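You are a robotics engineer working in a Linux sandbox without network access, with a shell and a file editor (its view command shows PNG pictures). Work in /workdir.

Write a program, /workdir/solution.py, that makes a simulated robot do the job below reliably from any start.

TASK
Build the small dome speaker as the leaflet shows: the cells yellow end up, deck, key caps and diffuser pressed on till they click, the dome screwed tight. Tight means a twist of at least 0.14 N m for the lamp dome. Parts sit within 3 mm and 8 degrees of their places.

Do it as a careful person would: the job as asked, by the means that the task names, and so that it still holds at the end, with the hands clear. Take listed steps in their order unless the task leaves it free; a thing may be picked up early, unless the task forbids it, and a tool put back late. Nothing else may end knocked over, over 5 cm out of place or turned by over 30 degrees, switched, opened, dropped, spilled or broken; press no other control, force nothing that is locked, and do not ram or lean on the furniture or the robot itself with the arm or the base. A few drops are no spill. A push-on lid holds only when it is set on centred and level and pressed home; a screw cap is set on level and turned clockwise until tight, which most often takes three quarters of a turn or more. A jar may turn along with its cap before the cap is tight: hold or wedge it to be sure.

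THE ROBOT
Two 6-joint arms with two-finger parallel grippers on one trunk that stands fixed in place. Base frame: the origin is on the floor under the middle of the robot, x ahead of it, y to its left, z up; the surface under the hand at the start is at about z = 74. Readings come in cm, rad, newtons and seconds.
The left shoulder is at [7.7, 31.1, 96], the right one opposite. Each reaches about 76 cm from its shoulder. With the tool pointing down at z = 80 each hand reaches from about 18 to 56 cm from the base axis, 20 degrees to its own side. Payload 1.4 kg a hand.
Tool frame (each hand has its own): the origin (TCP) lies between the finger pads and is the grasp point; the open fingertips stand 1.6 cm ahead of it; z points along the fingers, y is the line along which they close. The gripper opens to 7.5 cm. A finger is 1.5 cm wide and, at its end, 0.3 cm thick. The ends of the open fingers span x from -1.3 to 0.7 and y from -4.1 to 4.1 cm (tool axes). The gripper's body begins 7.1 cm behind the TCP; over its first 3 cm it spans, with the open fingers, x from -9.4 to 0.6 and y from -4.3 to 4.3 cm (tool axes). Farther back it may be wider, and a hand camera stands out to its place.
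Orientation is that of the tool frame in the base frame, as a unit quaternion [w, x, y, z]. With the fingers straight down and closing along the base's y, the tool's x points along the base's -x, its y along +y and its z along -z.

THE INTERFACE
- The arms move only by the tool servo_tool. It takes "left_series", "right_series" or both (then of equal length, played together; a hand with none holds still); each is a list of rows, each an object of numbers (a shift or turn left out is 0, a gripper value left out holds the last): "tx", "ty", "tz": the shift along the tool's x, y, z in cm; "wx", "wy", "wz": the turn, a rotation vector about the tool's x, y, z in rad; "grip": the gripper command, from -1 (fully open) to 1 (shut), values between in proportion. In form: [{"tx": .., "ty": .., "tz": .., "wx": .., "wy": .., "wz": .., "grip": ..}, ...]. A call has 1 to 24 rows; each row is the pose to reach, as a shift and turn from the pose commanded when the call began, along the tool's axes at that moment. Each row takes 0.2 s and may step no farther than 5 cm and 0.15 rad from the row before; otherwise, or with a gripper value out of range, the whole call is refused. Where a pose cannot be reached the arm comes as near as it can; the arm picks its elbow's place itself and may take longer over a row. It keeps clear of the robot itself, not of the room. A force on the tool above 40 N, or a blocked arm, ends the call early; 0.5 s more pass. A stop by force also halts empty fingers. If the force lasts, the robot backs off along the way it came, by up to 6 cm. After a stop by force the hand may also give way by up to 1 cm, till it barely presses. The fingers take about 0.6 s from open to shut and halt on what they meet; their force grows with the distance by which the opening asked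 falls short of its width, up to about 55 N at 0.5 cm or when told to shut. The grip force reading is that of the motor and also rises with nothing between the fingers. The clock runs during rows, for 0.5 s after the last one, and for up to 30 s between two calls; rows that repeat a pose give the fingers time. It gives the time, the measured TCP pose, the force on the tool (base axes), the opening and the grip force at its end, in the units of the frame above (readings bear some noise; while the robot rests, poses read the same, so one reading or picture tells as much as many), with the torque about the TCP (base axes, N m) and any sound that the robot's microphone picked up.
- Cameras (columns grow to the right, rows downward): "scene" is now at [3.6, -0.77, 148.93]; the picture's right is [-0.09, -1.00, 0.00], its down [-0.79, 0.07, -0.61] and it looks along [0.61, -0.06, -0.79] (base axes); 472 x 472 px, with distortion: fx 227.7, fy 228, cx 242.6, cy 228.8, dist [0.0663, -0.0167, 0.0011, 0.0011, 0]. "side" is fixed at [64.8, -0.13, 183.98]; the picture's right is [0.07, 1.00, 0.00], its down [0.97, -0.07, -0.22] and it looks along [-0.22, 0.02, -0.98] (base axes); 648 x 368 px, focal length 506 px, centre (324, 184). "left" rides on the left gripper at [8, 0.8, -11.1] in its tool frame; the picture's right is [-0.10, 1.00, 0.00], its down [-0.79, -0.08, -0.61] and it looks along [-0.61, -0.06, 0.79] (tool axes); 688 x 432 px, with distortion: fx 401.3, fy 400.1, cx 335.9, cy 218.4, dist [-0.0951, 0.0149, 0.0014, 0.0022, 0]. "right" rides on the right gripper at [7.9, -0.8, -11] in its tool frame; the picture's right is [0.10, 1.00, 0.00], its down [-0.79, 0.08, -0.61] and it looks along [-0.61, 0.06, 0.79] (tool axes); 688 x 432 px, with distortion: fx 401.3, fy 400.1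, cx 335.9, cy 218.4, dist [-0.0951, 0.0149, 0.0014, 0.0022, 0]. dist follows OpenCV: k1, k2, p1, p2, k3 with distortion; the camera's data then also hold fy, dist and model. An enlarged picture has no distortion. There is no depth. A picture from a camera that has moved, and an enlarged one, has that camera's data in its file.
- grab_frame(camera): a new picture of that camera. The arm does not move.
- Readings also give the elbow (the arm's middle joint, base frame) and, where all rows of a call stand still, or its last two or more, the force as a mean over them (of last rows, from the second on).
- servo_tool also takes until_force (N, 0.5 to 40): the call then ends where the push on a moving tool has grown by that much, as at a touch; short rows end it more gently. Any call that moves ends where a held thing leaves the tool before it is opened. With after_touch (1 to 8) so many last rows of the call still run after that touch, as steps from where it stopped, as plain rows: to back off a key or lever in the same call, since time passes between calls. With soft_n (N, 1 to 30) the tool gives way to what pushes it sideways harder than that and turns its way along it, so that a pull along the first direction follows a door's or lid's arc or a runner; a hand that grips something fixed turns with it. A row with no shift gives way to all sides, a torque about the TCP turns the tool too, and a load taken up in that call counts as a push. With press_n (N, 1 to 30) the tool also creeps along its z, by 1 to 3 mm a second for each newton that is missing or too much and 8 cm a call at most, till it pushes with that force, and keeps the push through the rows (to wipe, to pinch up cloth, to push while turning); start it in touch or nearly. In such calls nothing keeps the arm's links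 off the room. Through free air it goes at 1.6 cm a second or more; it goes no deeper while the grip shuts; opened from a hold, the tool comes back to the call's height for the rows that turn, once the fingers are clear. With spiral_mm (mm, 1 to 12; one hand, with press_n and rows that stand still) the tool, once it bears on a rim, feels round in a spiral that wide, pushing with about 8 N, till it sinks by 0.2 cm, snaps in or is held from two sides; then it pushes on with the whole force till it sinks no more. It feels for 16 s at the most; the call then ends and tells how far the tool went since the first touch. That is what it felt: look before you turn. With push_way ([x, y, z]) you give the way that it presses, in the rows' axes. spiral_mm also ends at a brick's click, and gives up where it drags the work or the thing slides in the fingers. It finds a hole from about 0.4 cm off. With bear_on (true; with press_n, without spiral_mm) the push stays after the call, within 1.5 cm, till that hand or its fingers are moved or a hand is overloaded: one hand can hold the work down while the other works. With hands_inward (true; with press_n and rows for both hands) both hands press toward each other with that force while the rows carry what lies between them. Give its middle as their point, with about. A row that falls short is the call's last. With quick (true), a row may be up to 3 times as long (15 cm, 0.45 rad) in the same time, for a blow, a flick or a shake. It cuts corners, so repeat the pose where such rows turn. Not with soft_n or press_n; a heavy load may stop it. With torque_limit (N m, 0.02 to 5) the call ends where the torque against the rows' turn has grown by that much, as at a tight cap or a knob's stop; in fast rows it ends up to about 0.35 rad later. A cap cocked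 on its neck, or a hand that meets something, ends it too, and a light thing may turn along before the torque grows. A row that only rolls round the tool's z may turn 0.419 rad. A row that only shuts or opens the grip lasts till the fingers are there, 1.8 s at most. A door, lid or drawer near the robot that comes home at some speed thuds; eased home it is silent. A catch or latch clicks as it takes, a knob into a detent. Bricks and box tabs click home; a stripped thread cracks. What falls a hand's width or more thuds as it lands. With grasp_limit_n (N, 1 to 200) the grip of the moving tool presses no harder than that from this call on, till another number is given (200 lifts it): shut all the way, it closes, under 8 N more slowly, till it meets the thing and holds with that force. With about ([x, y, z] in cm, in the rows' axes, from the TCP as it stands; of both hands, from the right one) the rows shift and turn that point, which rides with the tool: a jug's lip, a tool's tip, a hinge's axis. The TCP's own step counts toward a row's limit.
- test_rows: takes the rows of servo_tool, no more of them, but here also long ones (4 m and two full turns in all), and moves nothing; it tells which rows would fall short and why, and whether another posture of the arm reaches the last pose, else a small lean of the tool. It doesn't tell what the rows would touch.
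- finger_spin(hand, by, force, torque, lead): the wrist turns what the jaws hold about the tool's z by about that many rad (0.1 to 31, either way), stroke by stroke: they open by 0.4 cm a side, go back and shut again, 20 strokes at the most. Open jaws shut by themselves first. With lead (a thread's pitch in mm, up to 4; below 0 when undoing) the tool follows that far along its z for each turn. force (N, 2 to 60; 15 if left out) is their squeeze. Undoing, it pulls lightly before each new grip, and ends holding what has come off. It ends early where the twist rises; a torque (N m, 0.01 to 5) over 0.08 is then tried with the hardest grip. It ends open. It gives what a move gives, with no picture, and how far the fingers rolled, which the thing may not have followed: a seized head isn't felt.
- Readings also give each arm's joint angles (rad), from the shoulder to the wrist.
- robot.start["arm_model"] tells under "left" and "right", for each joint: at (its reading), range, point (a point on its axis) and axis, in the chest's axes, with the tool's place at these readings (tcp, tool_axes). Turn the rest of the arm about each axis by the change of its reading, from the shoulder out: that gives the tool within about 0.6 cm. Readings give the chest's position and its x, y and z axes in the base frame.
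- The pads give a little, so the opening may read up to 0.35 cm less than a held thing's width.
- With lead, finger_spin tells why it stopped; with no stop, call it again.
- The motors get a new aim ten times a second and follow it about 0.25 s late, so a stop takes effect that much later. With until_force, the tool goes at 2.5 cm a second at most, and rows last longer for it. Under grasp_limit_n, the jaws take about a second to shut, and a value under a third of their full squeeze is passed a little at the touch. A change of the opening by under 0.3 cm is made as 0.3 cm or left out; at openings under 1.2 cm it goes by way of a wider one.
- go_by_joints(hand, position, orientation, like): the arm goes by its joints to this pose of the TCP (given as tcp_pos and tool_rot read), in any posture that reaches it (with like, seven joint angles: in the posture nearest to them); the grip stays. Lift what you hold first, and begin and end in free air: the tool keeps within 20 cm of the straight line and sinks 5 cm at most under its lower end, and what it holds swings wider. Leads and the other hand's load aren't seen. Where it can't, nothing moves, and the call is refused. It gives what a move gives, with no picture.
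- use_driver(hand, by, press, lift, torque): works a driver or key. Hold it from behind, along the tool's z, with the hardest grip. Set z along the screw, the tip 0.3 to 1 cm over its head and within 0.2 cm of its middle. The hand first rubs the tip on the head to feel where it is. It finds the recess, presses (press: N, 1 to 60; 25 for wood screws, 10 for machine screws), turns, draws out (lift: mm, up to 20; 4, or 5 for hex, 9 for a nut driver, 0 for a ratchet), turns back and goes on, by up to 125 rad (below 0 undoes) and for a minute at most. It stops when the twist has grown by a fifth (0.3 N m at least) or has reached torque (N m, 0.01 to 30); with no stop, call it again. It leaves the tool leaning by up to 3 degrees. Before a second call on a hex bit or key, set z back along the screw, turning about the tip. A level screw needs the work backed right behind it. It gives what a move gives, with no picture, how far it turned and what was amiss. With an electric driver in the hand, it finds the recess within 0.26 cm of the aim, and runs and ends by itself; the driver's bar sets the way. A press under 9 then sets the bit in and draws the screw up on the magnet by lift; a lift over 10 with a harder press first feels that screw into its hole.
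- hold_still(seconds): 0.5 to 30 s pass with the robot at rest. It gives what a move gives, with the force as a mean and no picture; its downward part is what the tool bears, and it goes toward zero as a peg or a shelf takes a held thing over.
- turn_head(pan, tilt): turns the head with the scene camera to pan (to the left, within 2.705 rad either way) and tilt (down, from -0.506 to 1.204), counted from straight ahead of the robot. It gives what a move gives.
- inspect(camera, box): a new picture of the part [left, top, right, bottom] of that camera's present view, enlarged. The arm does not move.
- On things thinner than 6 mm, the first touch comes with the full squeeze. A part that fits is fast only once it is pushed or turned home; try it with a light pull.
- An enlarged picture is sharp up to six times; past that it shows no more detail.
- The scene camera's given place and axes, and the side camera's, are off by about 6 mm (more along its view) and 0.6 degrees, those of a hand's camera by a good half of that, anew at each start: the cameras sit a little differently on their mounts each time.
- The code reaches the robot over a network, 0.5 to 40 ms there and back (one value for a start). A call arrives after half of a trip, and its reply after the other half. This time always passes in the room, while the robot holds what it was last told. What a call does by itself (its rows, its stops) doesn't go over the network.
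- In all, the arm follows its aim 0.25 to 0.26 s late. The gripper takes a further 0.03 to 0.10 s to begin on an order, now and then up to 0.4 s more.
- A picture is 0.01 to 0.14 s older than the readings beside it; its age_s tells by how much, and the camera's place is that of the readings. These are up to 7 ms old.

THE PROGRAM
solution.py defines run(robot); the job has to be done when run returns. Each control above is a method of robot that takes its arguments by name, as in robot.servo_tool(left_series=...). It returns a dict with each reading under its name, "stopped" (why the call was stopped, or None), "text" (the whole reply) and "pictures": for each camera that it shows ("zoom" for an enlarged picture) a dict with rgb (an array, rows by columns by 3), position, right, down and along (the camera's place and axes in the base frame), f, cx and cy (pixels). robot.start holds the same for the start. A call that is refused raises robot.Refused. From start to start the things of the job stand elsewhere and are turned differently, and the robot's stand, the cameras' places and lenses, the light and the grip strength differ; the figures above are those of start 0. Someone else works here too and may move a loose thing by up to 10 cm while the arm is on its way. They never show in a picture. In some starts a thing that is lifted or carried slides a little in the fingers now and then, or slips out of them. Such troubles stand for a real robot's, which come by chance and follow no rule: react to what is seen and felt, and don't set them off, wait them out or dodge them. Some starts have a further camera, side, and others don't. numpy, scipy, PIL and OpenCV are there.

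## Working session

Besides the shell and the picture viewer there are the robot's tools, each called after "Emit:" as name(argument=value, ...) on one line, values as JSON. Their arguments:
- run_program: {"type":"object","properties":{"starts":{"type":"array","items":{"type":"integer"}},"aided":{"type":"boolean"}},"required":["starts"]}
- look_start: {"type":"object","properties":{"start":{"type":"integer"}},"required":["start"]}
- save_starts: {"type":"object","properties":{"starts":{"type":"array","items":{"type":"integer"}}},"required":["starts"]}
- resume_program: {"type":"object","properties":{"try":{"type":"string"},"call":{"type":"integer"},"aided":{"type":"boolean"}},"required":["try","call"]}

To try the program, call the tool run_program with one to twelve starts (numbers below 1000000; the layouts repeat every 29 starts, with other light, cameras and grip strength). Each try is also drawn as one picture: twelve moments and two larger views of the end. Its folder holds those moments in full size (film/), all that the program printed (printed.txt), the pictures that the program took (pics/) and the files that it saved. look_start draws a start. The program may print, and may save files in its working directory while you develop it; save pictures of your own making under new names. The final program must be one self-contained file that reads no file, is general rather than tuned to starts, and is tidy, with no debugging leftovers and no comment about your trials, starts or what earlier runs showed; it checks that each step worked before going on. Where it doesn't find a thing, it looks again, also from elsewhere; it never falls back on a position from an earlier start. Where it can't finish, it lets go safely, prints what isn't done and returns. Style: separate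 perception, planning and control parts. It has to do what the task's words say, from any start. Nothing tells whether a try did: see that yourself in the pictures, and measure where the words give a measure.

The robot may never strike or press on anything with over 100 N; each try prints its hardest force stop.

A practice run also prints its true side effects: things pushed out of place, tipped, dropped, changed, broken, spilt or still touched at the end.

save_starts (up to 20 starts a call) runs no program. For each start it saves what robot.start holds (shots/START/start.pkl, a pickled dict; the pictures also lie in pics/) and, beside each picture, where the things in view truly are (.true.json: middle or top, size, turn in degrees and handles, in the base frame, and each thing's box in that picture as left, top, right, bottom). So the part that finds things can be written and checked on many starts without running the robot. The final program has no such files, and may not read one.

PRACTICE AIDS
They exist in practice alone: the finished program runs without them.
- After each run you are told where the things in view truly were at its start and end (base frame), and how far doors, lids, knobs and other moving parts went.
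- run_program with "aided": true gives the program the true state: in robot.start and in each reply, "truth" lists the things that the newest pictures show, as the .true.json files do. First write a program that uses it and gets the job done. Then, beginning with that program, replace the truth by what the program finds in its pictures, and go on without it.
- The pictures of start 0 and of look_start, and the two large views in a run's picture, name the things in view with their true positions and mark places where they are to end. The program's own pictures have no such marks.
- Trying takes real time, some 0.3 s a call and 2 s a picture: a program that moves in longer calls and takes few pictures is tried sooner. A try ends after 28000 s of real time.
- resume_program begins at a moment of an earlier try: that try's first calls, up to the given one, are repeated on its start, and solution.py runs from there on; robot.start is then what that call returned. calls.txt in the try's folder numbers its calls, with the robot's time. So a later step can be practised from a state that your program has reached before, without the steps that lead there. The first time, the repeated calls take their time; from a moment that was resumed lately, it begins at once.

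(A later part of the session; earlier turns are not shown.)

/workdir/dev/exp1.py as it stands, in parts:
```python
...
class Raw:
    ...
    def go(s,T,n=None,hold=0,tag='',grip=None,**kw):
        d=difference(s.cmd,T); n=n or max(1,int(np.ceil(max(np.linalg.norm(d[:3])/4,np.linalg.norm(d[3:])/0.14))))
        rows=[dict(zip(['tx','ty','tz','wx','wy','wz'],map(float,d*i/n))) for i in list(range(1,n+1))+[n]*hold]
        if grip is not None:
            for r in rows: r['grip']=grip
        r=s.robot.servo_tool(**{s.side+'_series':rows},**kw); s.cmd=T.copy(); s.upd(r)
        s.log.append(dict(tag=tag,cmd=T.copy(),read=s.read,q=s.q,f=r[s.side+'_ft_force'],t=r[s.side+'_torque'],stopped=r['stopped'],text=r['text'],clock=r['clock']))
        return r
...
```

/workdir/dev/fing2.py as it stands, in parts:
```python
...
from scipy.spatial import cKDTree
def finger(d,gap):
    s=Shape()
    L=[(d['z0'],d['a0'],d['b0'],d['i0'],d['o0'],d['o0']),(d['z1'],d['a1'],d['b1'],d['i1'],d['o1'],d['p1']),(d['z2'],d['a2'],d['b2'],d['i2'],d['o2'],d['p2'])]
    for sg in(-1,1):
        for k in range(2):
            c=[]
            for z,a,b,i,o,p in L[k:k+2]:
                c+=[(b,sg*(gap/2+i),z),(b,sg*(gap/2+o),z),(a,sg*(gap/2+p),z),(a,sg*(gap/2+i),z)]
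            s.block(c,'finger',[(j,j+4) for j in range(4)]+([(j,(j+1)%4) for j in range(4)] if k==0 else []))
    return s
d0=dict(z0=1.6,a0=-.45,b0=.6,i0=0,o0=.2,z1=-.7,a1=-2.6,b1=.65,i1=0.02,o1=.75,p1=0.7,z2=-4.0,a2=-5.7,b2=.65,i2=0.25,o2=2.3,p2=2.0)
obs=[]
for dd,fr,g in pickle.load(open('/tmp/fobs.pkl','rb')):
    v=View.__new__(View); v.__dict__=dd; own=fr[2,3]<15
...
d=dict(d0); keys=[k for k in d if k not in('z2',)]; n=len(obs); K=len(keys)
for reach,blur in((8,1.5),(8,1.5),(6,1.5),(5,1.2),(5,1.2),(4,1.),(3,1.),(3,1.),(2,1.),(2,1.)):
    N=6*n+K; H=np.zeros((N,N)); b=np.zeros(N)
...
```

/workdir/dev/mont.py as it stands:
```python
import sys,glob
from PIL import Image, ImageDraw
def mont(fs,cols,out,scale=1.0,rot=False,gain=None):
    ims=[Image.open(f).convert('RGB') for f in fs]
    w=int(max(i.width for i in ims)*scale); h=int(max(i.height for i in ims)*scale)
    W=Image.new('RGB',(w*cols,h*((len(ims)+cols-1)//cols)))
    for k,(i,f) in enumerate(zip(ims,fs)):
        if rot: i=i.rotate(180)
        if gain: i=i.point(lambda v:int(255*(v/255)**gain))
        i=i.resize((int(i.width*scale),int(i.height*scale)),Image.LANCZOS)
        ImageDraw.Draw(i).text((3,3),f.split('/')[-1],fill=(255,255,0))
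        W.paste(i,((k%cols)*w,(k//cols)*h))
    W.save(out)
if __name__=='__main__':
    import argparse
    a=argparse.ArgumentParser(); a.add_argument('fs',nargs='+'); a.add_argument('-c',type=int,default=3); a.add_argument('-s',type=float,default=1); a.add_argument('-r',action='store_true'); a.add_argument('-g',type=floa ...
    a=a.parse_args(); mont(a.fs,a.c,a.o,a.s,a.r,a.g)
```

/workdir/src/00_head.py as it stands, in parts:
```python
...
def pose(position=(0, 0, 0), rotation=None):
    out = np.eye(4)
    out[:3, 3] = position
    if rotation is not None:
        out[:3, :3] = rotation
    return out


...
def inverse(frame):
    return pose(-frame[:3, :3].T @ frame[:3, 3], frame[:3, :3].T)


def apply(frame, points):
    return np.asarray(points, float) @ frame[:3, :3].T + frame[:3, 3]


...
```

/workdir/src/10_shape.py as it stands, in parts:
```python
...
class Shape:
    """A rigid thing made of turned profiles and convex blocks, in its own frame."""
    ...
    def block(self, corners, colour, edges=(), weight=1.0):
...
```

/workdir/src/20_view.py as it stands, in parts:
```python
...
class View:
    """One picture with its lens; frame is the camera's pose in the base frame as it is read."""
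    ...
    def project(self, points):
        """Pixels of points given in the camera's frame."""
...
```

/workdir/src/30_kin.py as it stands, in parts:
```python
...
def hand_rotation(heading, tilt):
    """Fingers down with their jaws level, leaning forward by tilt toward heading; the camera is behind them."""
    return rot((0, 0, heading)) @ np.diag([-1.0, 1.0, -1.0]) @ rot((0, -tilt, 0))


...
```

View /tmp/a.png

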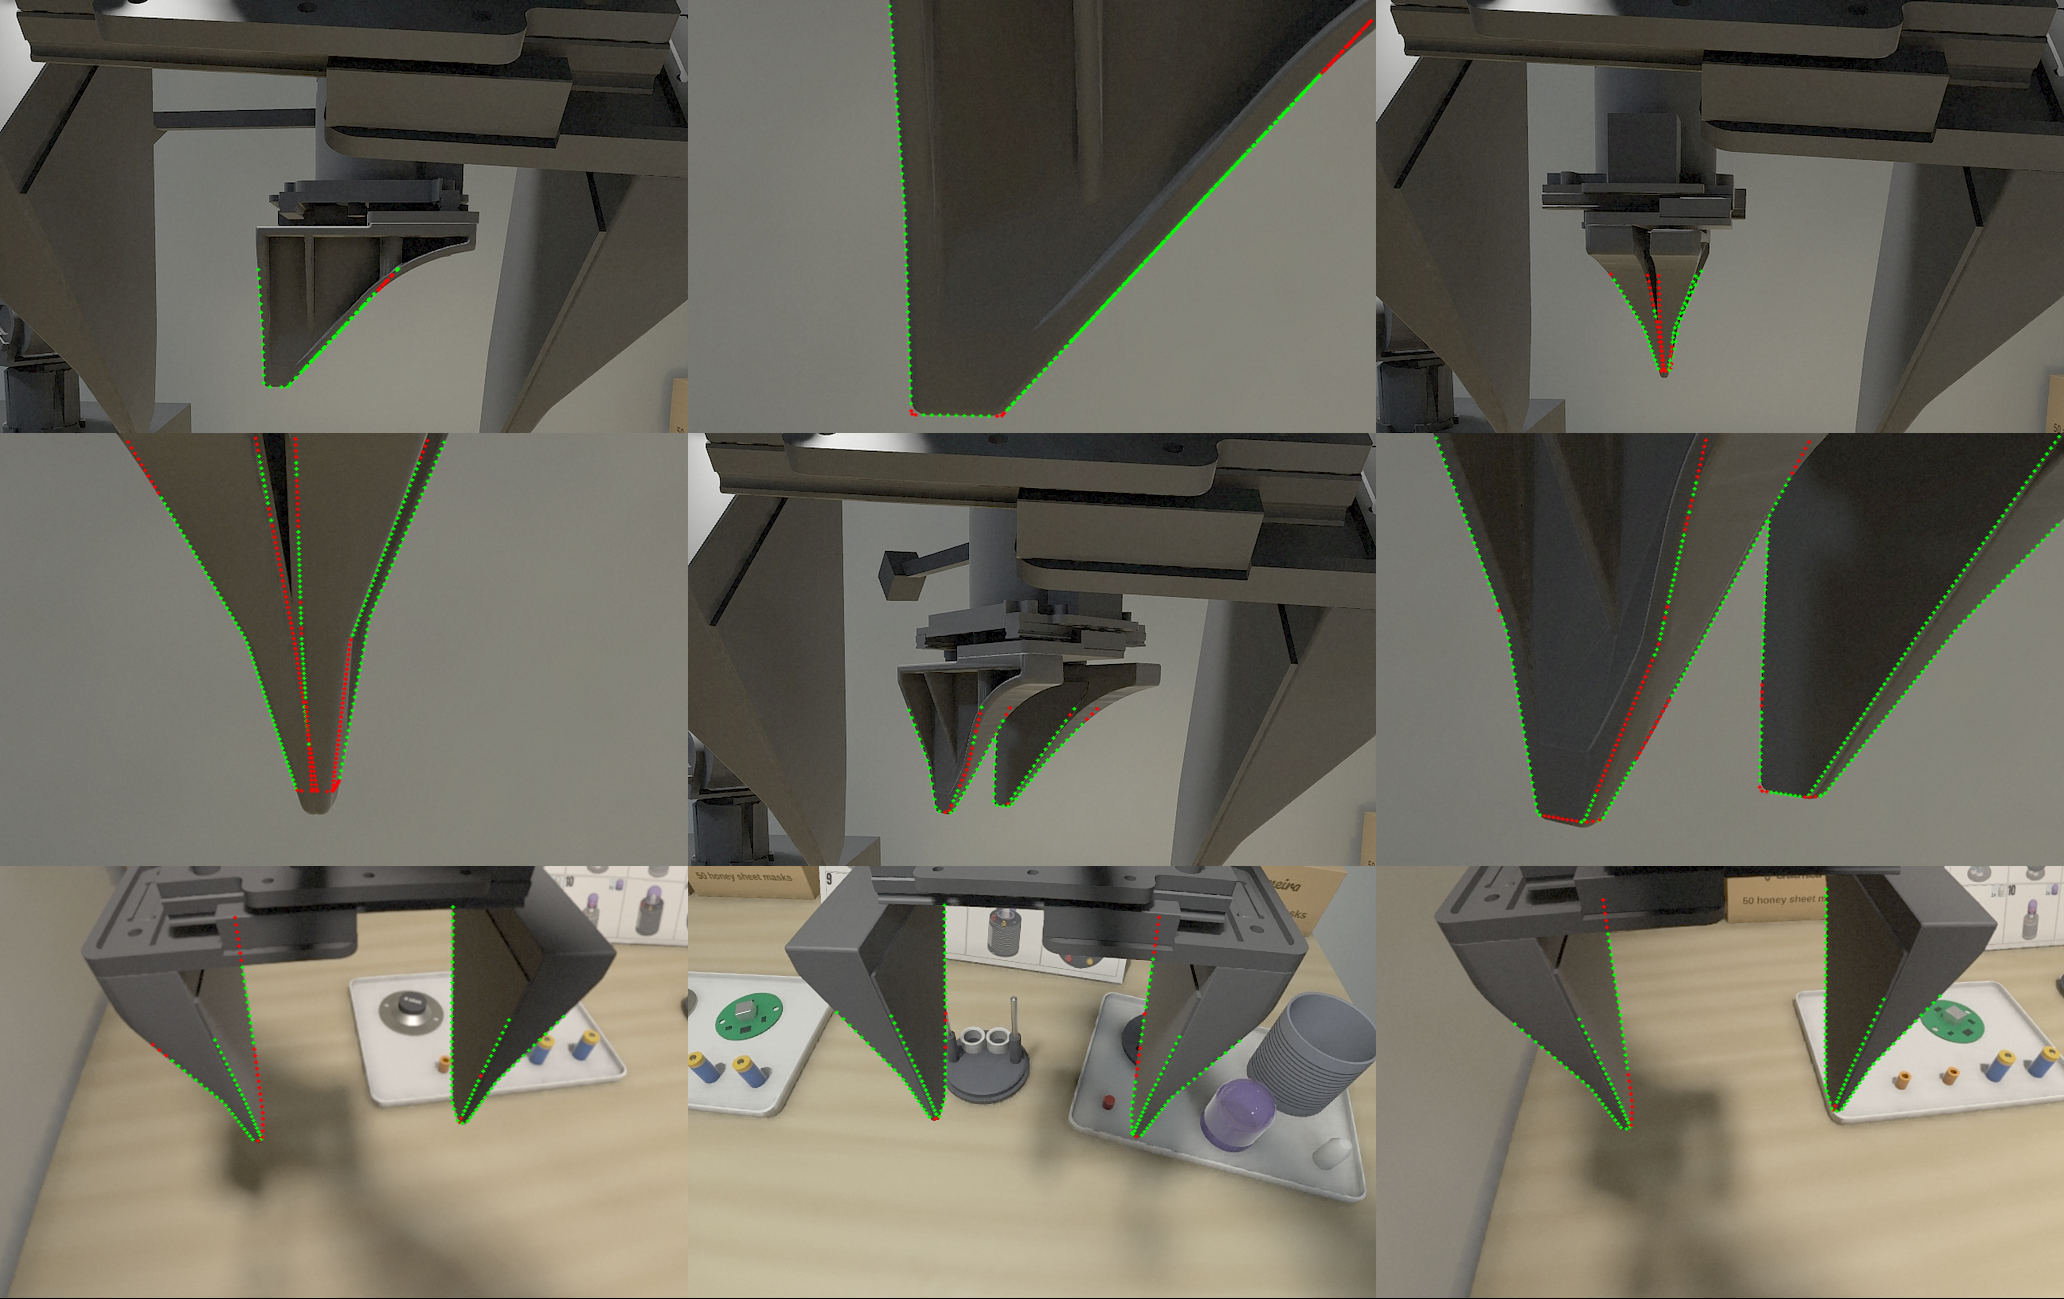

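```bash
cd /workdir/dev; python3 - <<'E'
s=open('fing2.py').read()
a=s.index('def finger'); b=s.index('obs=[]')
s=s[:a]+'''def finger(d,gap):
    s=Shape()
    for sg,t in((-1,'m'),(1,'p')):
        L=[(d['z0'],d['a0'],d['b0'],d['i0'],d['i0'],d['o0'],d['o0']),(d['z1'],d['a1'],d['b1'],d['i1'+t],d['j1'+t],d['o1'+t],d['p1'+t]),(d['z2'],d['a2'],d['b2'],d['i2'+t],d['j2'+t],d['o2'+t],d['p2'+t])]
        for k in range(2):
            c=[]
            for z,a,b,i,j,o,p in L[k:k+2]:
                c+=[(b,sg*(gap/2+i),z),(b,sg*(gap/2+o),z),(a,sg*(gap/2+p),z),(a,sg*(gap/2+j),z)]
            s.block(c,'finger',[(j,j+4) for j in range(4)]+([(j,(j+1)%4) for j in range(4)] if k==0 else []))
    return s
d0=dict(z0=1.6,a0=-.47,b0=.6,i0=0,o0=.25,z1=-1.15,a1=-2.97,b1=.6,z2=-3.6,a2=-5.2,b2=.6)
for t in 'mp': d0.update({'i1'+t:0.03,'j1'+t:0.05,'o1'+t:.76,'p1'+t:.76,'i2'+t:.2,'j2'+t:.25,'o2'+t:1.8,'p2'+t:1.8})
'''+s[b:]
s=s.replace("for reach,blur in((8,1.5),(8,1.5),","for reach,blur in((14,1.5),(14,1.5),(12,1.5),(10,1.5),(8,1.5),(8,1.5),")
open('fing2.py','w').write(s)
E
time python3 fing2.py
```

```text
[np.float64(37.1), np.float64(35.8), np.float64(37.1), np.float64(35.9), np.float64(36.1), np.float64(37.7), np.float64(38.7), np.float64(39.0), np.float64(38.9), np.float64(38.2), np.float64(14.9), np.float64(13.3), np.float64(13.7), np.float64(14.1)]
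z0=1.369(0.031) a0=-0.538(0.028) b0=0.585(0.026) i0=-0.054(0.005) o0=0.260(0.005) z1=-1.229(0.035) a1=-2.924(0.032) b1=0.601(0.026) a2=-5.117(0.040) b2=0.617(0.028) i1m=0.039(0.008) j1m=0.045(0.007) o1m=0.698(0.012) p1m=0.737(0.011) i2m=0.193(0.014) j2m=0.219(0.012) o2m=1.678(0.023) p2m=1.922(0.032) i1p=0.021(0.008) j1p=0.043(0.006) o1p=0.704(0.011) p1p=0.752(0.010) i2p=0.168(0.013) j2p=0.218(0.011) o2p=1.686(0.023) p2p=1.776(0.025)
[ 0.007  0.032 -0.045  0.011  0.     0.   ] [0.293 0.207 0.34  0.116 0.04  0.095]
[[-0.091 -0.325  0.42   0.026  0.006  0.016]
 [-0.428  0.213  0.665  0.033  0.038  0.042]
 [-0.169 -0.114 -0.128  0.003  0.015  0.071]
 [-0.058  0.202  0.01  -0.171  0.045  0.122]
 [-0.129  0.355  0.005  0.124 -0.04  -0.08 ]
 [-0.15   0.319 -0.427 -0.037 -0.033 -0.039]
 [-0.107  0.082  0.147 -0.174  0.041  0.136]
 [ 0.108 -0.09  -0.522 -0.108  0.017  0.009]]
real	0m33.810s
user	1m3.676s
sys	0m0.640s
```

View /tmp/a.png

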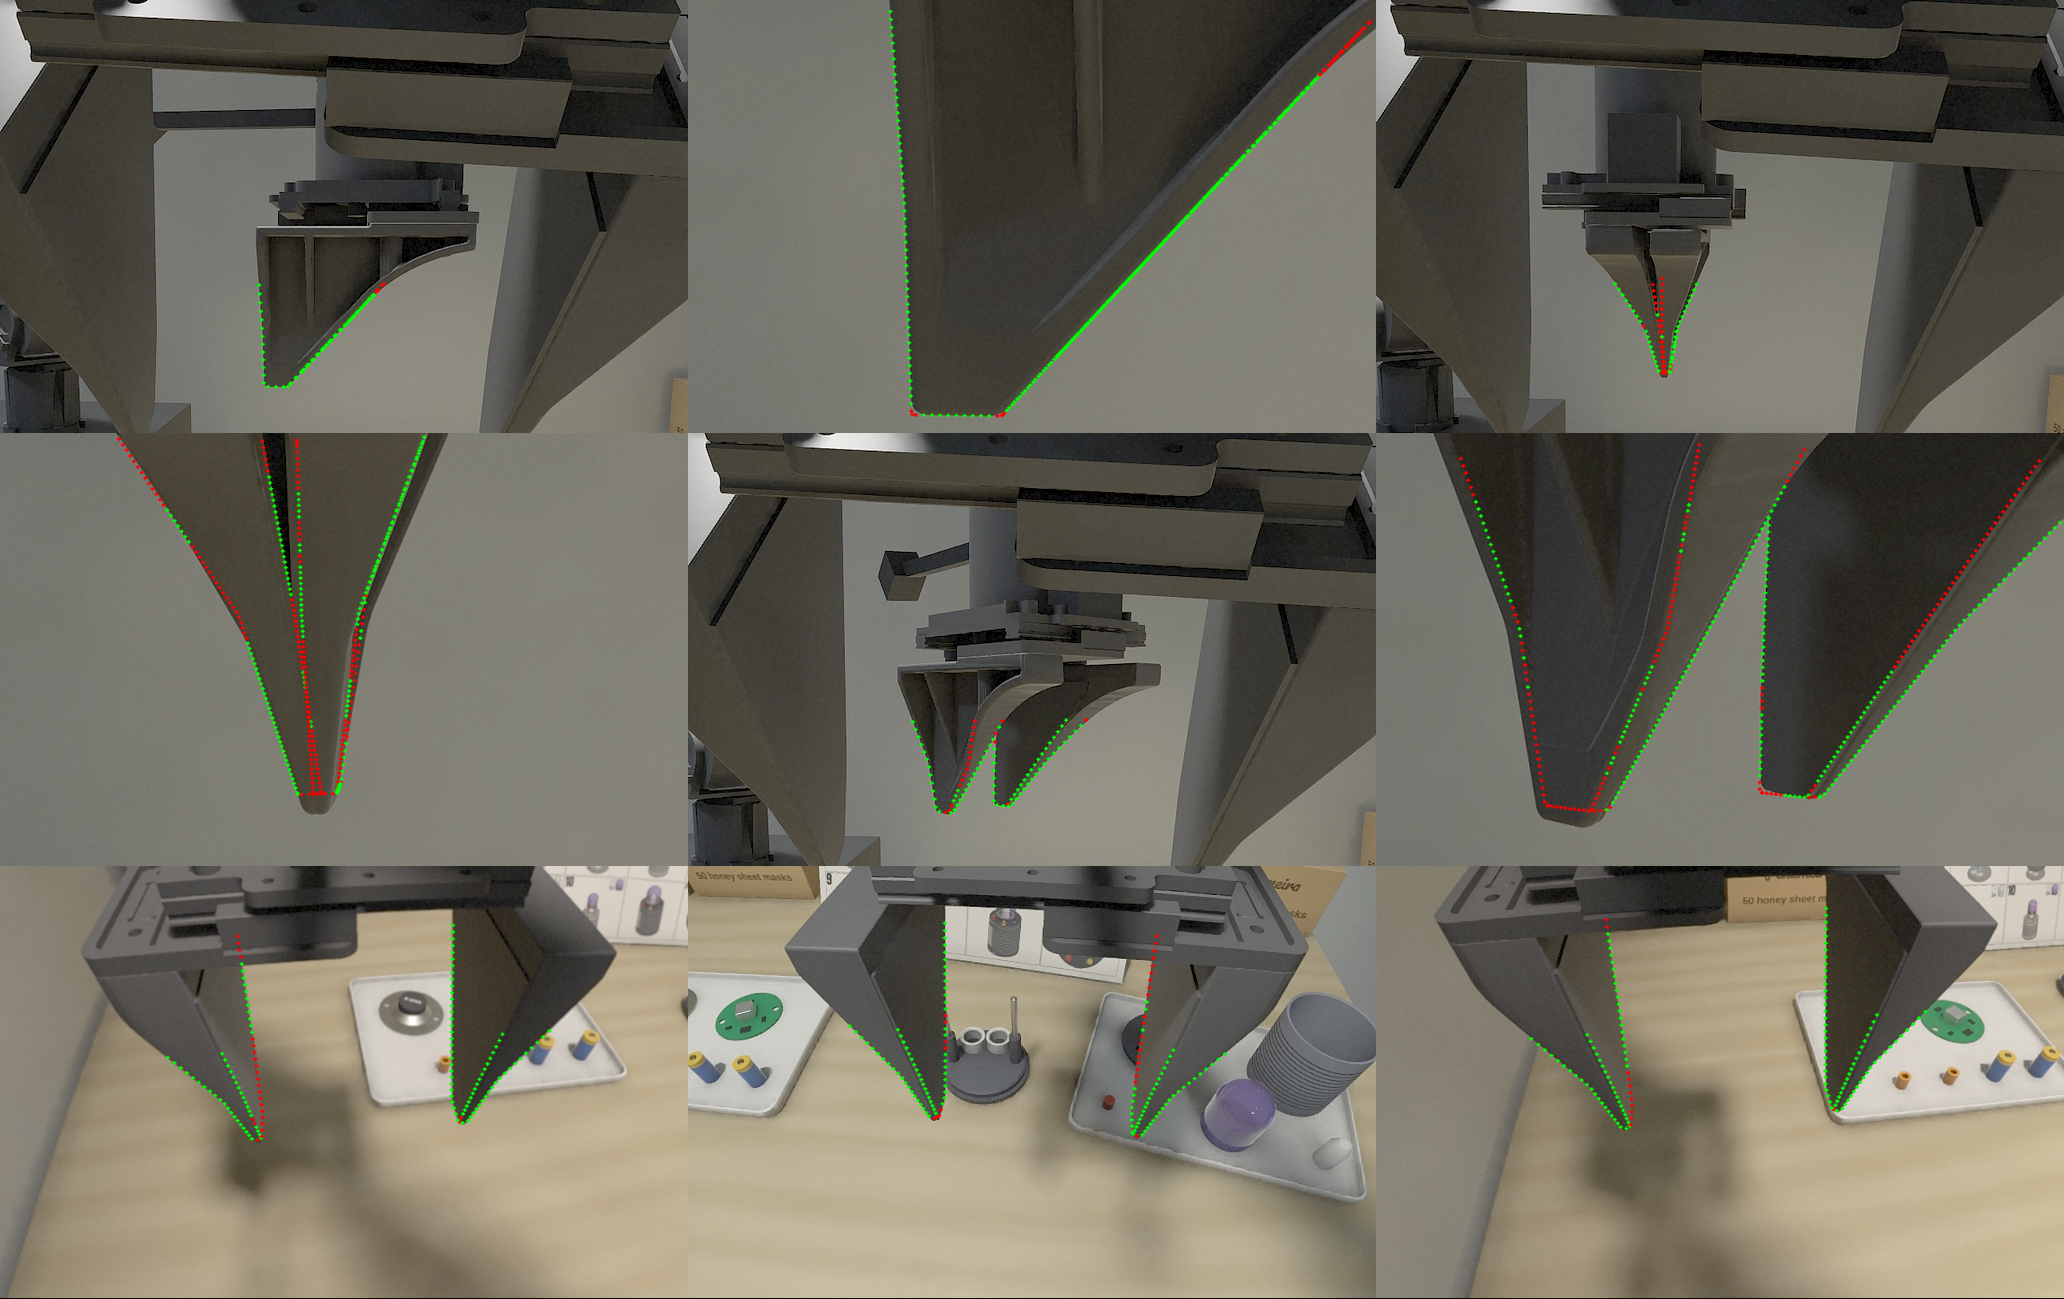

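```bash
cd /workdir; cat > dev/exp2.py <<'E'
def run(robot):
    A=Raw(robot,'right'); L=Raw(robot,'left')
    L.go(pose([25,45,98],hand_rotation(0.6,0)),hold=2); A.go(pose([24,-48,98],hand_rotation(-0.7,0)),hold=2)
    r=robot.turn_head(pan=-0.1,tilt=1.0); print(list(r))
    r=robot.grab_frame(camera='scene'); v=View(r['pictures']['scene']); out=dict(full=r['pictures']['scene'],truth=r['truth'],tiles=[],fingers={})
    for y in(33,7,-19,-46):
        c=apply(inverse(v.frame),[49,y,76]); u=v.project(c); h=v.focal[0]*19/c[2]
        z=robot.inspect(camera='scene',box=[float(x) for x in np.r_[u-h,u+h]]); out['tiles'].append(z['pictures']['zoom'])
    print(list(z))
    for side in('left','right'):
        z=robot.inspect(camera=side,box=[160,100,520,326]); out['fingers'][side]=z
    pickle.dump((out,{k:v for k,v in robot.start.items()}),open('log.pkl','wb'))
E
(cat src/00_head.py src/10_shape.py src/20_view.py src/30_kin.py; sed -n '1,/^def run/p' dev/exp1.py | head -n -1; cat dev/exp2.py) > solution.py; python3 -c "import solution"
```

```text
(no output)
```

Emit:
run_program(starts=[1,4,5,6,8,11,13,17], aided=true)

```text
start 1: the program ran to its end; ended at 6 s after 10 calls; force stops 0; side effects: none; picture: runs/010_start1/film.png
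truly, at the start (base frame, cm): speaker foot middle [57.6, -11.0, 79.2], turned 130.0 degrees; battery cell middle [44.7, 12.7, 76.1], turned -90.0 degrees; battery cell middle [44.7, 7.2, 76.1], turned -90.0 degrees; circuit board middle [54.0, 13.2, 75.1], turned -65.0 degrees; spacer sleeve middle [44.7, 23.7, 75.2], turned -90.0 degrees; spacer sleeve middle [44.7, 18.2, 75.2], turned -90.0 degrees; speaker driver middle [54.0, 25.2, 75.4], turned -120.0 degrees; grille sleeve middle [56.3, -47.7, 78.9], turned -85.0 degrees; lamp deck middle [55.3, -33.3, 75.4], turned -50.0 degrees; power key cap middle [45.4, -29.7, 74.9], turned -85.0 degrees; light key cap middle [45.8, -34.2, 74.9], turned -85.0 degrees; light diffuser middle [47.5, -51.6, 76.3], turned -85.0 degrees; lamp dome middle [47.5, -41.7, 77.6], turned -85.0 degrees; right speaker tray middle [52.4, -40.1, 74.7], turned -85.0 degrees; left speaker tray middle [50.5, 17.7, 74.7], turned -90.0 degrees
truly, at the end (base frame, cm): speaker foot middle [57.6, -11.0, 79.2], turned 130.0 degrees; battery cell middle [44.7, 12.7, 76.1], turned -90.0 degrees; battery cell middle [44.7, 7.2, 76.1], turned -90.0 degrees; circuit board middle [54.0, 13.2, 75.1], turned -65.0 degrees; spacer sleeve middle [44.7, 23.7, 75.2], turned -90.0 degrees; spacer sleeve middle [44.7, 18.2, 75.2], turned -90.0 degrees; speaker driver middle [54.0, 25.2, 75.4], turned -120.0 degrees; grille sleeve middle [56.3, -47.7, 78.9], turned -85.0 degrees; lamp deck middle [55.3, -33.3, 75.4], turned -50.0 degrees; power key cap middle [45.4, -29.7, 74.9], turned -85.0 degrees; light key cap middle [45.8, -34.2, 74.9], turned -85.0 degrees; light diffuser middle [47.5, -51.6, 76.3], turned -85.0 degrees; lamp dome middle [47.5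, -41.7, 77.6], turned -85.0 degrees; right speaker tray middle [52.4, -40.1, 74.7], turned -85.0 degrees; left speaker tray middle [50.5, 17.7, 74.7], turned -90.0 degrees
['stopped', 'text', 'clock', 'left_tcp_pos', 'left_tool_rot', 'left_ft_force', 'left_torque', 'left_finger_gap', 'left_gripper_force', 'left_joint angles', 'left_elbow', 'right_tcp_pos', 'right_tool_rot', 'right_ft_force', 'right_torque', 'right_finger_gap', 'right_gripper_force', 'right_joint angles', 'right_elbow', 'chest position', 'chest axes', 'head pan, tilt', 'truth', 'pictures']
['stopped', 'text', '5.92 times; it has an f, cx and cy of its own', 'truth', 'pictures']

start 4: the program ran to its end; ended at 5 s after 10 calls; force stops 0; side effects: none; picture: runs/010_start4/film.png
truly, at the start (base frame, cm): speaker foot middle [51.3, -21.6, 79.2], turned 77.0 degrees; battery cell middle [44.7, 7.7, 76.1], turned -90.0 degrees; battery cell middle [44.7, 2.2, 76.1], turned -90.0 degrees; circuit board middle [54.0, 8.2, 75.1], turned -65.0 degrees; spacer sleeve middle [44.7, 18.7, 75.2], turned -90.0 degrees; spacer sleeve middle [44.7, 13.2, 75.2], turned -90.0 degrees; speaker driver middle [54.0, 20.2, 75.4], turned -120.0 degrees; grille sleeve middle [55.6, -52.1, 78.9], turned -81.0 degrees; lamp deck middle [53.7, -37.8, 75.4], turned -46.0 degrees; power key cap middle [43.6, -34.8, 74.9], turned -81.0 degrees; light key cap middle [44.3, -39.2, 74.9], turned -81.0 degrees; light diffuser middle [47.0, -56.5, 76.3], turned -81.0 degrees; lamp dome middle [46.5, -46.7, 77.6], turned -81.0 degrees; right speaker tray middle [51.2, -44.7, 74.7], turned -81.0 degrees; left speaker tray middle [50.5, 12.7, 74.7], turned -90.0 degrees
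truly, at the end (base frame, cm): speaker foot middle [51.3, -21.6, 79.2], turned 77.0 degrees; battery cell middle [44.7, 7.7, 76.1], turned -90.0 degrees; battery cell middle [44.7, 2.2, 76.1], turned -90.0 degrees; circuit board middle [54.0, 8.2, 75.1], turned -65.0 degrees; spacer sleeve middle [44.7, 18.7, 75.2], turned -90.0 degrees; spacer sleeve middle [44.7, 13.2, 75.2], turned -90.0 degrees; speaker driver middle [54.0, 20.2, 75.4], turned -120.0 degrees; grille sleeve middle [55.6, -52.1, 78.9], turned -81.0 degrees; lamp deck middle [53.7, -37.8, 75.4], turned -46.0 degrees; power key cap middle [43.6, -34.8, 74.9], turned -81.0 degrees; light key cap middle [44.3, -39.2, 74.9], turned -81.0 degrees; light diffuser middle [47.0, -56.5, 76.3], turned -81.0 degrees; lamp dome middle [46.5, -46.7, 77.6], turned -81.0 degrees; right speaker tray middle [51.2, -44.7, 74.7], turned -81.0 degrees
['stopped', 'text', 'clock', 'left_tcp_pos', 'left_tool_rot', 'left_ft_force', 'left_torque', 'left_finger_gap', 'left_gripper_force', 'left_joint angles', 'left_elbow', 'right_tcp_pos', 'right_tool_rot', 'right_ft_force', 'right_torque', 'right_finger_gap', 'right_gripper_force', 'right_joint angles', 'right_elbow', 'chest position', 'chest axes', 'head pan, tilt', 'truth', 'pictures']
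['stopped', 'text', '4.75 times; it has an f, cx and cy of its own', 'truth', 'pictures']

start 5: the program ran to its end; ended at 6 s after 10 calls; force stops 0; side effects: none; picture: runs/010_start5/film.png
truly, at the start (base frame, cm): speaker foot middle [58.7, 3.0, 79.2], turned 27.0 degrees; battery cell middle [44.7, 22.7, 76.1], turned -90.0 degrees; battery cell middle [44.7, 17.2, 76.1], turned -90.0 degrees; circuit board middle [54.0, 23.2, 75.1], turned -65.0 degrees; spacer sleeve middle [44.7, 33.7, 75.2], turned -90.0 degrees; spacer sleeve middle [44.7, 28.2, 75.2], turned -90.0 degrees; speaker driver middle [54.0, 35.2, 75.4], turned -120.0 degrees; grille sleeve middle [54.0, -41.3, 78.9], turned -93.0 degrees; lamp deck middle [55.1, -26.9, 75.4], turned -58.0 degrees; light key cap middle [45.7, -26.3, 74.9], turned -93.0 degrees; light diffuser middle [44.7, -43.8, 76.3], turned -93.0 degrees; lamp dome middle [46.2, -34.1, 77.6], turned -93.0 degrees; right speaker tray middle [51.3, -33.1, 74.7], turned -93.0 degrees; left speaker tray middle [50.5, 27.7, 74.7], turned -90.0 degrees
truly, at the end (base frame, cm): speaker foot middle [58.7, 3.0, 79.2], turned 27.0 degrees; battery cell middle [44.7, 22.7, 76.1], turned -90.0 degrees; battery cell middle [44.7, 17.2, 76.1], turned -90.0 degrees; circuit board middle [54.0, 23.2, 75.1], turned -65.0 degrees; spacer sleeve middle [44.7, 33.7, 75.2], turned -90.0 degrees; spacer sleeve middle [44.7, 28.2, 75.2], turned -90.0 degrees; speaker driver middle [54.0, 35.2, 75.4], turned -120.0 degrees; grille sleeve middle [54.0, -41.3, 78.9], turned -93.0 degrees; lamp deck middle [55.1, -26.9, 75.4], turned -58.0 degrees; power key cap middle [45.9, -21.8, 74.9], turned -93.0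 degrees; light key cap middle [45.7, -26.3, 74.9], turned -93.0 degrees; light diffuser middle [44.7, -43.8, 76.3], turned -93.0 degrees; lamp dome middle [46.2, -34.1, 77.6], turned -93.0 degrees; right speaker tray middle [51.3, -33.1, 74.7], turned -93.0 degrees; left speaker tray middle [50.5, 27.7, 74.7], turned -90.0 degrees
['stopped', 'text', 'clock', 'left_tcp_pos', 'left_tool_rot', 'left_ft_force', 'left_torque', 'left_finger_gap', 'left_gripper_force', 'left_joint angles', 'left_elbow', 'right_tcp_pos', 'right_tool_rot', 'right_ft_force', 'right_torque', 'right_finger_gap', 'right_gripper_force', 'right_joint angles', 'right_elbow', 'chest position', 'chest axes', 'head pan, tilt', 'truth', 'pictures']
['stopped', 'text', '6.07 times; it has an f, cx and cy of its own', 'truth', 'pictures']

start 6: the program ran to its end; ended at 5 s after 10 calls; force stops 0; side effects: none; picture: runs/010_start6/film.png
truly, at the start (base frame, cm): speaker foot middle [54.3, -13.7, 79.2], turned -90.0 degrees; battery cell middle [49.7, 7.7, 76.1], turned -90.0 degrees; battery cell middle [49.7, 2.2, 76.1], turned -90.0 degrees; circuit board middle [59.0, 8.2, 75.1], turned -65.0 degrees; spacer sleeve middle [49.7, 18.7, 75.2], turned -90.0 degrees; spacer sleeve middle [49.7, 13.2, 75.2], turned -90.0 degrees; speaker driver middle [59.0, 20.2, 75.4], turned -120.0 degrees; grille sleeve middle [59.7, -55.2, 78.9], turned -94.0 degrees; lamp deck middle [60.9, -40.7, 75.4], turned -59.0 degrees; power key cap middle [51.8, -35.6, 74.9], turned -94.0 degrees; light key cap middle [51.5, -40.1, 74.9], turned -94.0 degrees; light diffuser middle [50.3, -57.5, 76.3], turned -94.0 degrees; lamp dome middle [51.9, -47.8, 77.6], turned -94.0 degrees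; right speaker tray middle [57.0, -47.0, 74.7], turned -94.0 degrees; left speaker tray middle [55.5, 12.7, 74.7], turned -90.0 degrees
truly, at the end (base frame, cm): speaker foot middle [54.3, -13.7, 79.2], turned -90.0 degrees; battery cell middle [49.7, 7.7, 76.1], turned -90.0 degrees; battery cell middle [49.7, 2.2, 76.1], turned -90.0 degrees; circuit board middle [59.0, 8.2, 75.1], turned -65.0 degrees; spacer sleeve middle [49.7, 18.7, 75.2], turned -90.0 degrees; spacer sleeve middle [49.7, 13.2, 75.2], turned -90.0 degrees; speaker driver middle [59.0, 20.2, 75.4], turned -120.0 degrees; grille sleeve middle [59.7, -55.2, 78.9], turned -94.0 degrees; lamp deck middle [60.9, -40.7, 75.4], turned -59.0 degrees; power key cap middle [51.8, -35.6, 74.9], turned -94.0 degrees; light key cap middle [51.5, -40.1, 74.9], turned -94.0 degrees; light diffuser middle [50.3, -57.5, 76.3], turned -94.0 degrees; lamp dome middle [51.9, -47.8, 77.6], turned -94.0 degrees; right speaker tray middle [57.0, -47.0, 74.7], turned -94.0 degrees
['stopped', 'text', 'clock', 'left_tcp_pos', 'left_tool_rot', 'left_ft_force', 'left_torque', 'left_finger_gap', 'left_gripper_force', 'left_joint angles', 'left_elbow', 'right_tcp_pos', 'right_tool_rot', 'right_ft_force', 'right_torque', 'right_finger_gap', 'right_gripper_force', 'right_joint angles', 'right_elbow', 'chest position', 'chest axes', 'head pan, tilt', 'truth', 'pictures']
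['stopped', 'text', '5.87 times; it has an f, cx and cy of its own', 'truth', 'pictures']

start 8: the program ran to its end; ended at 6 s after 10 calls; force stops 0; side effects: none; picture: runs/010_start8/film.png
truly, at the start (base frame, cm): speaker foot middle [58.5, -3.8, 79.2], turned 47.0 degrees; battery cell middle [45.8, 22.7, 76.1], turned -89.0 degrees; battery cell middle [45.8, 17.2, 76.1], turned -89.0 degrees; circuit board middle [55.1, 23.3, 75.1], turned -64.0 degrees; spacer sleeve middle [45.6, 33.7, 75.2], turned -89.0 degrees; spacer sleeve middle [45.7, 28.2, 75.2], turned -89.0 degrees; speaker driver middle [54.9, 35.3, 75.4], turned -119.0 degrees; grille sleeve middle [48.9, -39.0, 78.9], turned -110.0 degrees; lamp deck middle [54.1, -25.5, 75.4], turned -75.0 degrees; power key cap middle [46.7, -18.0, 74.9], turned -110.0 degrees; light key cap middle [45.2, -22.3, 74.9], turned -110.0 degrees; light diffuser middle [39.2, -38.7, 76.3], turned -110.0 degrees; lamp dome middle [43.5, -29.8, 77.6], turned -110.0 degrees; right speaker tray middle [48.6, -30.4, 74.7], turned -110.0 degrees; left speaker tray middle [51.5, 27.7, 74.7], turned -89.0 degrees
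truly, at the end (base frame, cm): speaker foot middle [58.5, -3.8, 79.2], turned 47.0 degrees; battery cell middle [45.8, 22.7, 76.1], turned -89.0 degrees; battery cell middle [45.8, 17.2, 76.1], turned -89.0 degrees; circuit board middle [55.1, 23.3, 75.1], turned -64.0 degrees; spacer sleeve middle [45.6, 33.7, 75.2], turned -89.0 degrees; spacer sleeve middle [45.7, 28.2, 75.2], turned -89.0 degrees; speaker driver middle [54.9, 35.3, 75.4], turned -119.0 degrees; grille sleeve middle [48.9, -39.0, 78.9], turned -110.0 degrees; lamp deck middle [54.1, -25.5, 75.4], turned -75.0 degrees; power key cap middle [46.7, -18.0, 74.9], turned -110.0 degrees; light key cap middle [45.2, -22.3, 74.9], turned -110.0 degrees; light diffuser middle [39.2, -38.7, 76.3], turned -110.0 degrees; lamp dome middle [43.5, -29.8, 77.6], turned -110.0 degrees; right speaker tray middle [48.6, -30.4, 74.7], turned -110.0 degrees; left speaker tray middle [51.5, 27.7, 74.7], turned -89.0 degrees
['stopped', 'text', 'clock', 'left_tcp_pos', 'left_tool_rot', 'left_ft_force', 'left_torque', 'left_finger_gap', 'left_gripper_force', 'left_joint angles', 'left_elbow', 'right_tcp_pos', 'right_tool_rot', 'right_ft_force', 'right_torque', 'right_finger_gap', 'right_gripper_force', 'right_joint angles', 'right_elbow', 'chest position', 'chest axes', 'head pan, tilt', 'truth', 'pictures']
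['stopped', 'text', '5.17 times; it has an f, cx and cy of its own', 'truth', 'pictures']

start 11: the program ran to its end; ended at 5 s after 10 calls; force stops 0; side effects: none; picture: runs/010_start11/film.png
truly, at the start (base frame, cm): speaker foot middle [50.9, -11.8, 79.2], turned 117.0 degrees; battery cell middle [49.7, 17.7, 76.1], turned -90.0 degrees; battery cell middle [49.7, 12.2, 76.1], turned -90.0 degrees; circuit board middle [59.0, 18.2, 75.1], turned -65.0 degrees; speaker driver middle [59.0, 30.2, 75.4], turned -120.0 degrees; grille sleeve middle [56.5, -44.6, 78.9], turned -97.0 degrees; lamp deck middle [58.6, -30.2, 75.4], turned -62.0 degrees; light diffuser middle [47.1, -46.5, 76.3], turned -97.0 degrees; lamp dome middle [49.2, -36.9, 77.6], turned -97.0 degrees; right speaker tray middle [54.3, -36.3, 74.7], turned -97.0 degrees; left speaker tray middle [55.5, 22.7, 74.7], turned -90.0 degrees
truly, at the end (base frame, cm): speaker foot middle [50.9, -11.8, 79.2], turned 117.0 degrees; battery cell middle [49.7, 17.7, 76.1], turned -90.0 degrees; battery cell middle [49.7, 12.2, 76.1], turned -90.0 degrees; circuit board middle [59.0, 18.2, 75.1], turned -65.0 degrees; speaker driver middle [59.0, 30.2, 75.4], turned -120.0 degrees; grille sleeve middle [56.5, -44.6, 78.9], turned -97.0 degrees; lamp deck middle [58.6, -30.2, 75.4], turned -62.0 degrees; power key cap middle [49.7, -24.6, 74.9], turned -97.0 degrees; light key cap middle [49.2, -29.1, 74.9], turned -97.0 degrees; light diffuser middle [47.1, -46.5, 76.3], turned -97.0 degrees; lamp dome middle [49.2, -36.9, 77.6], turned -97.0 degrees; right speaker tray middle [54.3, -36.3, 74.7], turned -97.0 degrees; left speaker tray middle [55.5, 22.7, 74.7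], turned -90.0 degrees
['stopped', 'text', 'clock', 'left_tcp_pos', 'left_tool_rot', 'left_ft_force', 'left_torque', 'left_finger_gap', 'left_gripper_force', 'left_joint angles', 'left_elbow', 'right_tcp_pos', 'right_tool_rot', 'right_ft_force', 'right_torque', 'right_finger_gap', 'right_gripper_force', 'right_joint angles', 'right_elbow', 'chest position', 'chest axes', 'head pan, tilt', 'truth', 'pictures']
['stopped', 'text', '5.69 times; it has an f, cx and cy of its own', 'truth', 'pictures']

start 13: the program ran to its end; ended at 6 s after 10 calls; force stops 0; side effects: none; picture: runs/010_start13/film.png
truly, at the start (base frame, cm): speaker foot middle [56.0, -5.7, 79.2], turned 103.0 degrees; battery cell middle [44.7, 12.7, 76.1], turned -90.0 degrees; battery cell middle [44.7, 7.2, 76.1], turned -90.0 degrees; circuit board middle [54.0, 13.2, 75.1], turned -65.0 degrees; spacer sleeve middle [44.7, 18.2, 75.2], turned -90.0 degrees; speaker driver middle [54.0, 25.2, 75.4], turned -120.0 degrees; grille sleeve middle [55.3, -49.1, 78.9], turned -86.0 degrees; lamp deck middle [54.5, -34.6, 75.4], turned -51.0 degrees; light key cap middle [45.0, -35.4, 74.9], turned -86.0 degrees; light diffuser middle [46.3, -52.8, 76.3], turned -86.0 degrees; lamp dome middle [46.6, -43.0, 77.6], turned -86.0 degrees; left speaker tray middle [50.5, 17.7, 74.7], turned -90.0 degrees; right speaker tray middle [51.5, -41.4, 74.7], turned -86.0 degrees
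truly, at the end (base frame, cm): speaker foot middle [56.0, -5.7, 79.2], turned 103.0 degrees; battery cell middle [44.7, 12.7, 76.1], turned -90.0 degrees; battery cell middle [44.7, 7.2, 76.1], turned -90.0 degrees; circuit board middle [54.0, 13.2, 75.1], turned -65.0 degrees; spacer sleeve middle [44.7, 18.2, 75.2], turned -90.0 degrees; speaker driver middle [54.0, 25.2, 75.4], turned -120.0 degrees; grille sleeve middle [55.3, -49.1, 78.9], turned -86.0 degrees; lamp deck middle [54.5, -34.6, 75.4], turned -51.0 degrees; power key cap middle [44.7, -30.9, 74.9], turned -86.0 degrees; light key cap middle [45.0, -35.4, 74.9], turned -86.0 degrees; light diffuser middle [46.3, -52.8, 76.3], turned -86.0 degrees; lamp dome middle [46.6, -43.0, 77.6], turned -86.0 degrees; right speaker tray middle [51.5, -41.4, 74.7], turned -86.0 degrees; left speaker tray middle [50.5, 17.7, 74.7], turned -90.0 degrees
['stopped', 'text', 'clock', 'left_tcp_pos', 'left_tool_rot', 'left_ft_force', 'left_torque', 'left_finger_gap', 'left_gripper_force', 'left_joint angles', 'left_elbow', 'right_tcp_pos', 'right_tool_rot', 'right_ft_force', 'right_torque', 'right_finger_gap', 'right_gripper_force', 'right_joint angles', 'right_elbow', 'chest position', 'chest axes', 'head pan, tilt', 'truth', 'pictures']
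['stopped', 'text', '4.98 times; it has an f, cx and cy of its own', 'truth', 'pictures']

start 17: the program ran to its end; ended at 5 s after 10 calls; force stops 0; side effects: none; picture: runs/010_start17/film.png
truly, at the start (base frame, cm): speaker foot middle [51.6, -12.0, 79.2], turned 125.0 degrees; battery cell middle [49.7, 17.7, 76.1], turned -90.0 degrees; battery cell middle [49.7, 12.2, 76.1], turned -90.0 degrees; circuit board middle [59.0, 18.2, 75.1], turned -65.0 degrees; spacer sleeve middle [49.7, 28.7, 75.2], turned -90.0 degrees; speaker driver middle [59.0, 30.2, 75.4], turned -120.0 degrees; grille sleeve middle [57.1, -43.6, 78.9], turned -95.0 degrees; lamp deck middle [58.7, -29.1, 75.4], turned -60.0 degrees; light diffuser middle [47.7, -45.8, 76.3], turned -95.0 degrees; lamp dome middle [49.5, -36.1, 77.6], turned -95.0 degrees; left speaker tray middle [55.5, 22.7, 74.7], turned -90.0 degrees; right speaker tray middle [54.6, -35.3, 74.7], turned -95.0 degrees
truly, at the end (base frame, cm): speaker foot middle [51.6, -12.0, 79.2], turned 125.0 degrees; battery cell middle [49.7, 17.7, 76.1], turned -90.0 degrees; battery cell middle [49.7, 12.2, 76.1], turned -90.0 degrees; circuit board middle [59.0, 18.2, 75.1], turned -65.0 degrees; spacer sleeve middle [49.7, 28.7, 75.2], turned -90.0 degrees; speaker driver middle [59.0, 30.2, 75.4], turned -120.0 degrees; grille sleeve middle [57.1, -43.6, 78.9], turned -95.0 degrees; lamp deck middle [58.7, -29.1, 75.4], turned -60.0 degrees; power key cap middle [49.6, -23.9, 74.9], turned -95.0 degrees; light key cap middle [49.2, -28.3, 74.9], turned -95.0 degrees; light diffuser middle [47.7, -45.8, 76.3], turned -95.0 degrees; lamp dome middle [49.5, -36.1, 77.6], turned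 -95.0 degrees; right speaker tray middle [54.6, -35.3, 74.7], turned -95.0 degrees; left speaker tray middle [55.5, 22.7, 74.7], turned -90.0 degrees
['stopped', 'text', 'clock', 'left_tcp_pos', 'left_tool_rot', 'left_ft_force', 'left_torque', 'left_finger_gap', 'left_gripper_force', 'left_joint angles', 'left_elbow', 'right_tcp_pos', 'right_tool_rot', 'right_ft_force', 'right_torque', 'right_finger_gap', 'right_gripper_force', 'right_joint angles', 'right_elbow', 'chest position', 'chest axes', 'head pan, tilt', 'truth', 'pictures']
['stopped', 'text', '6.15 times; it has an f, cx and cy of its own', 'truth', 'pictures']
```

```bash
cd /workdir; python3 dev/mont.py $(for s in 1 4 6 17; do ls runs/010_start$s/pics/*zoom.png | head -4; done) -c 4 -s 0.85 -g 0.8
```

```text
(no output)
```

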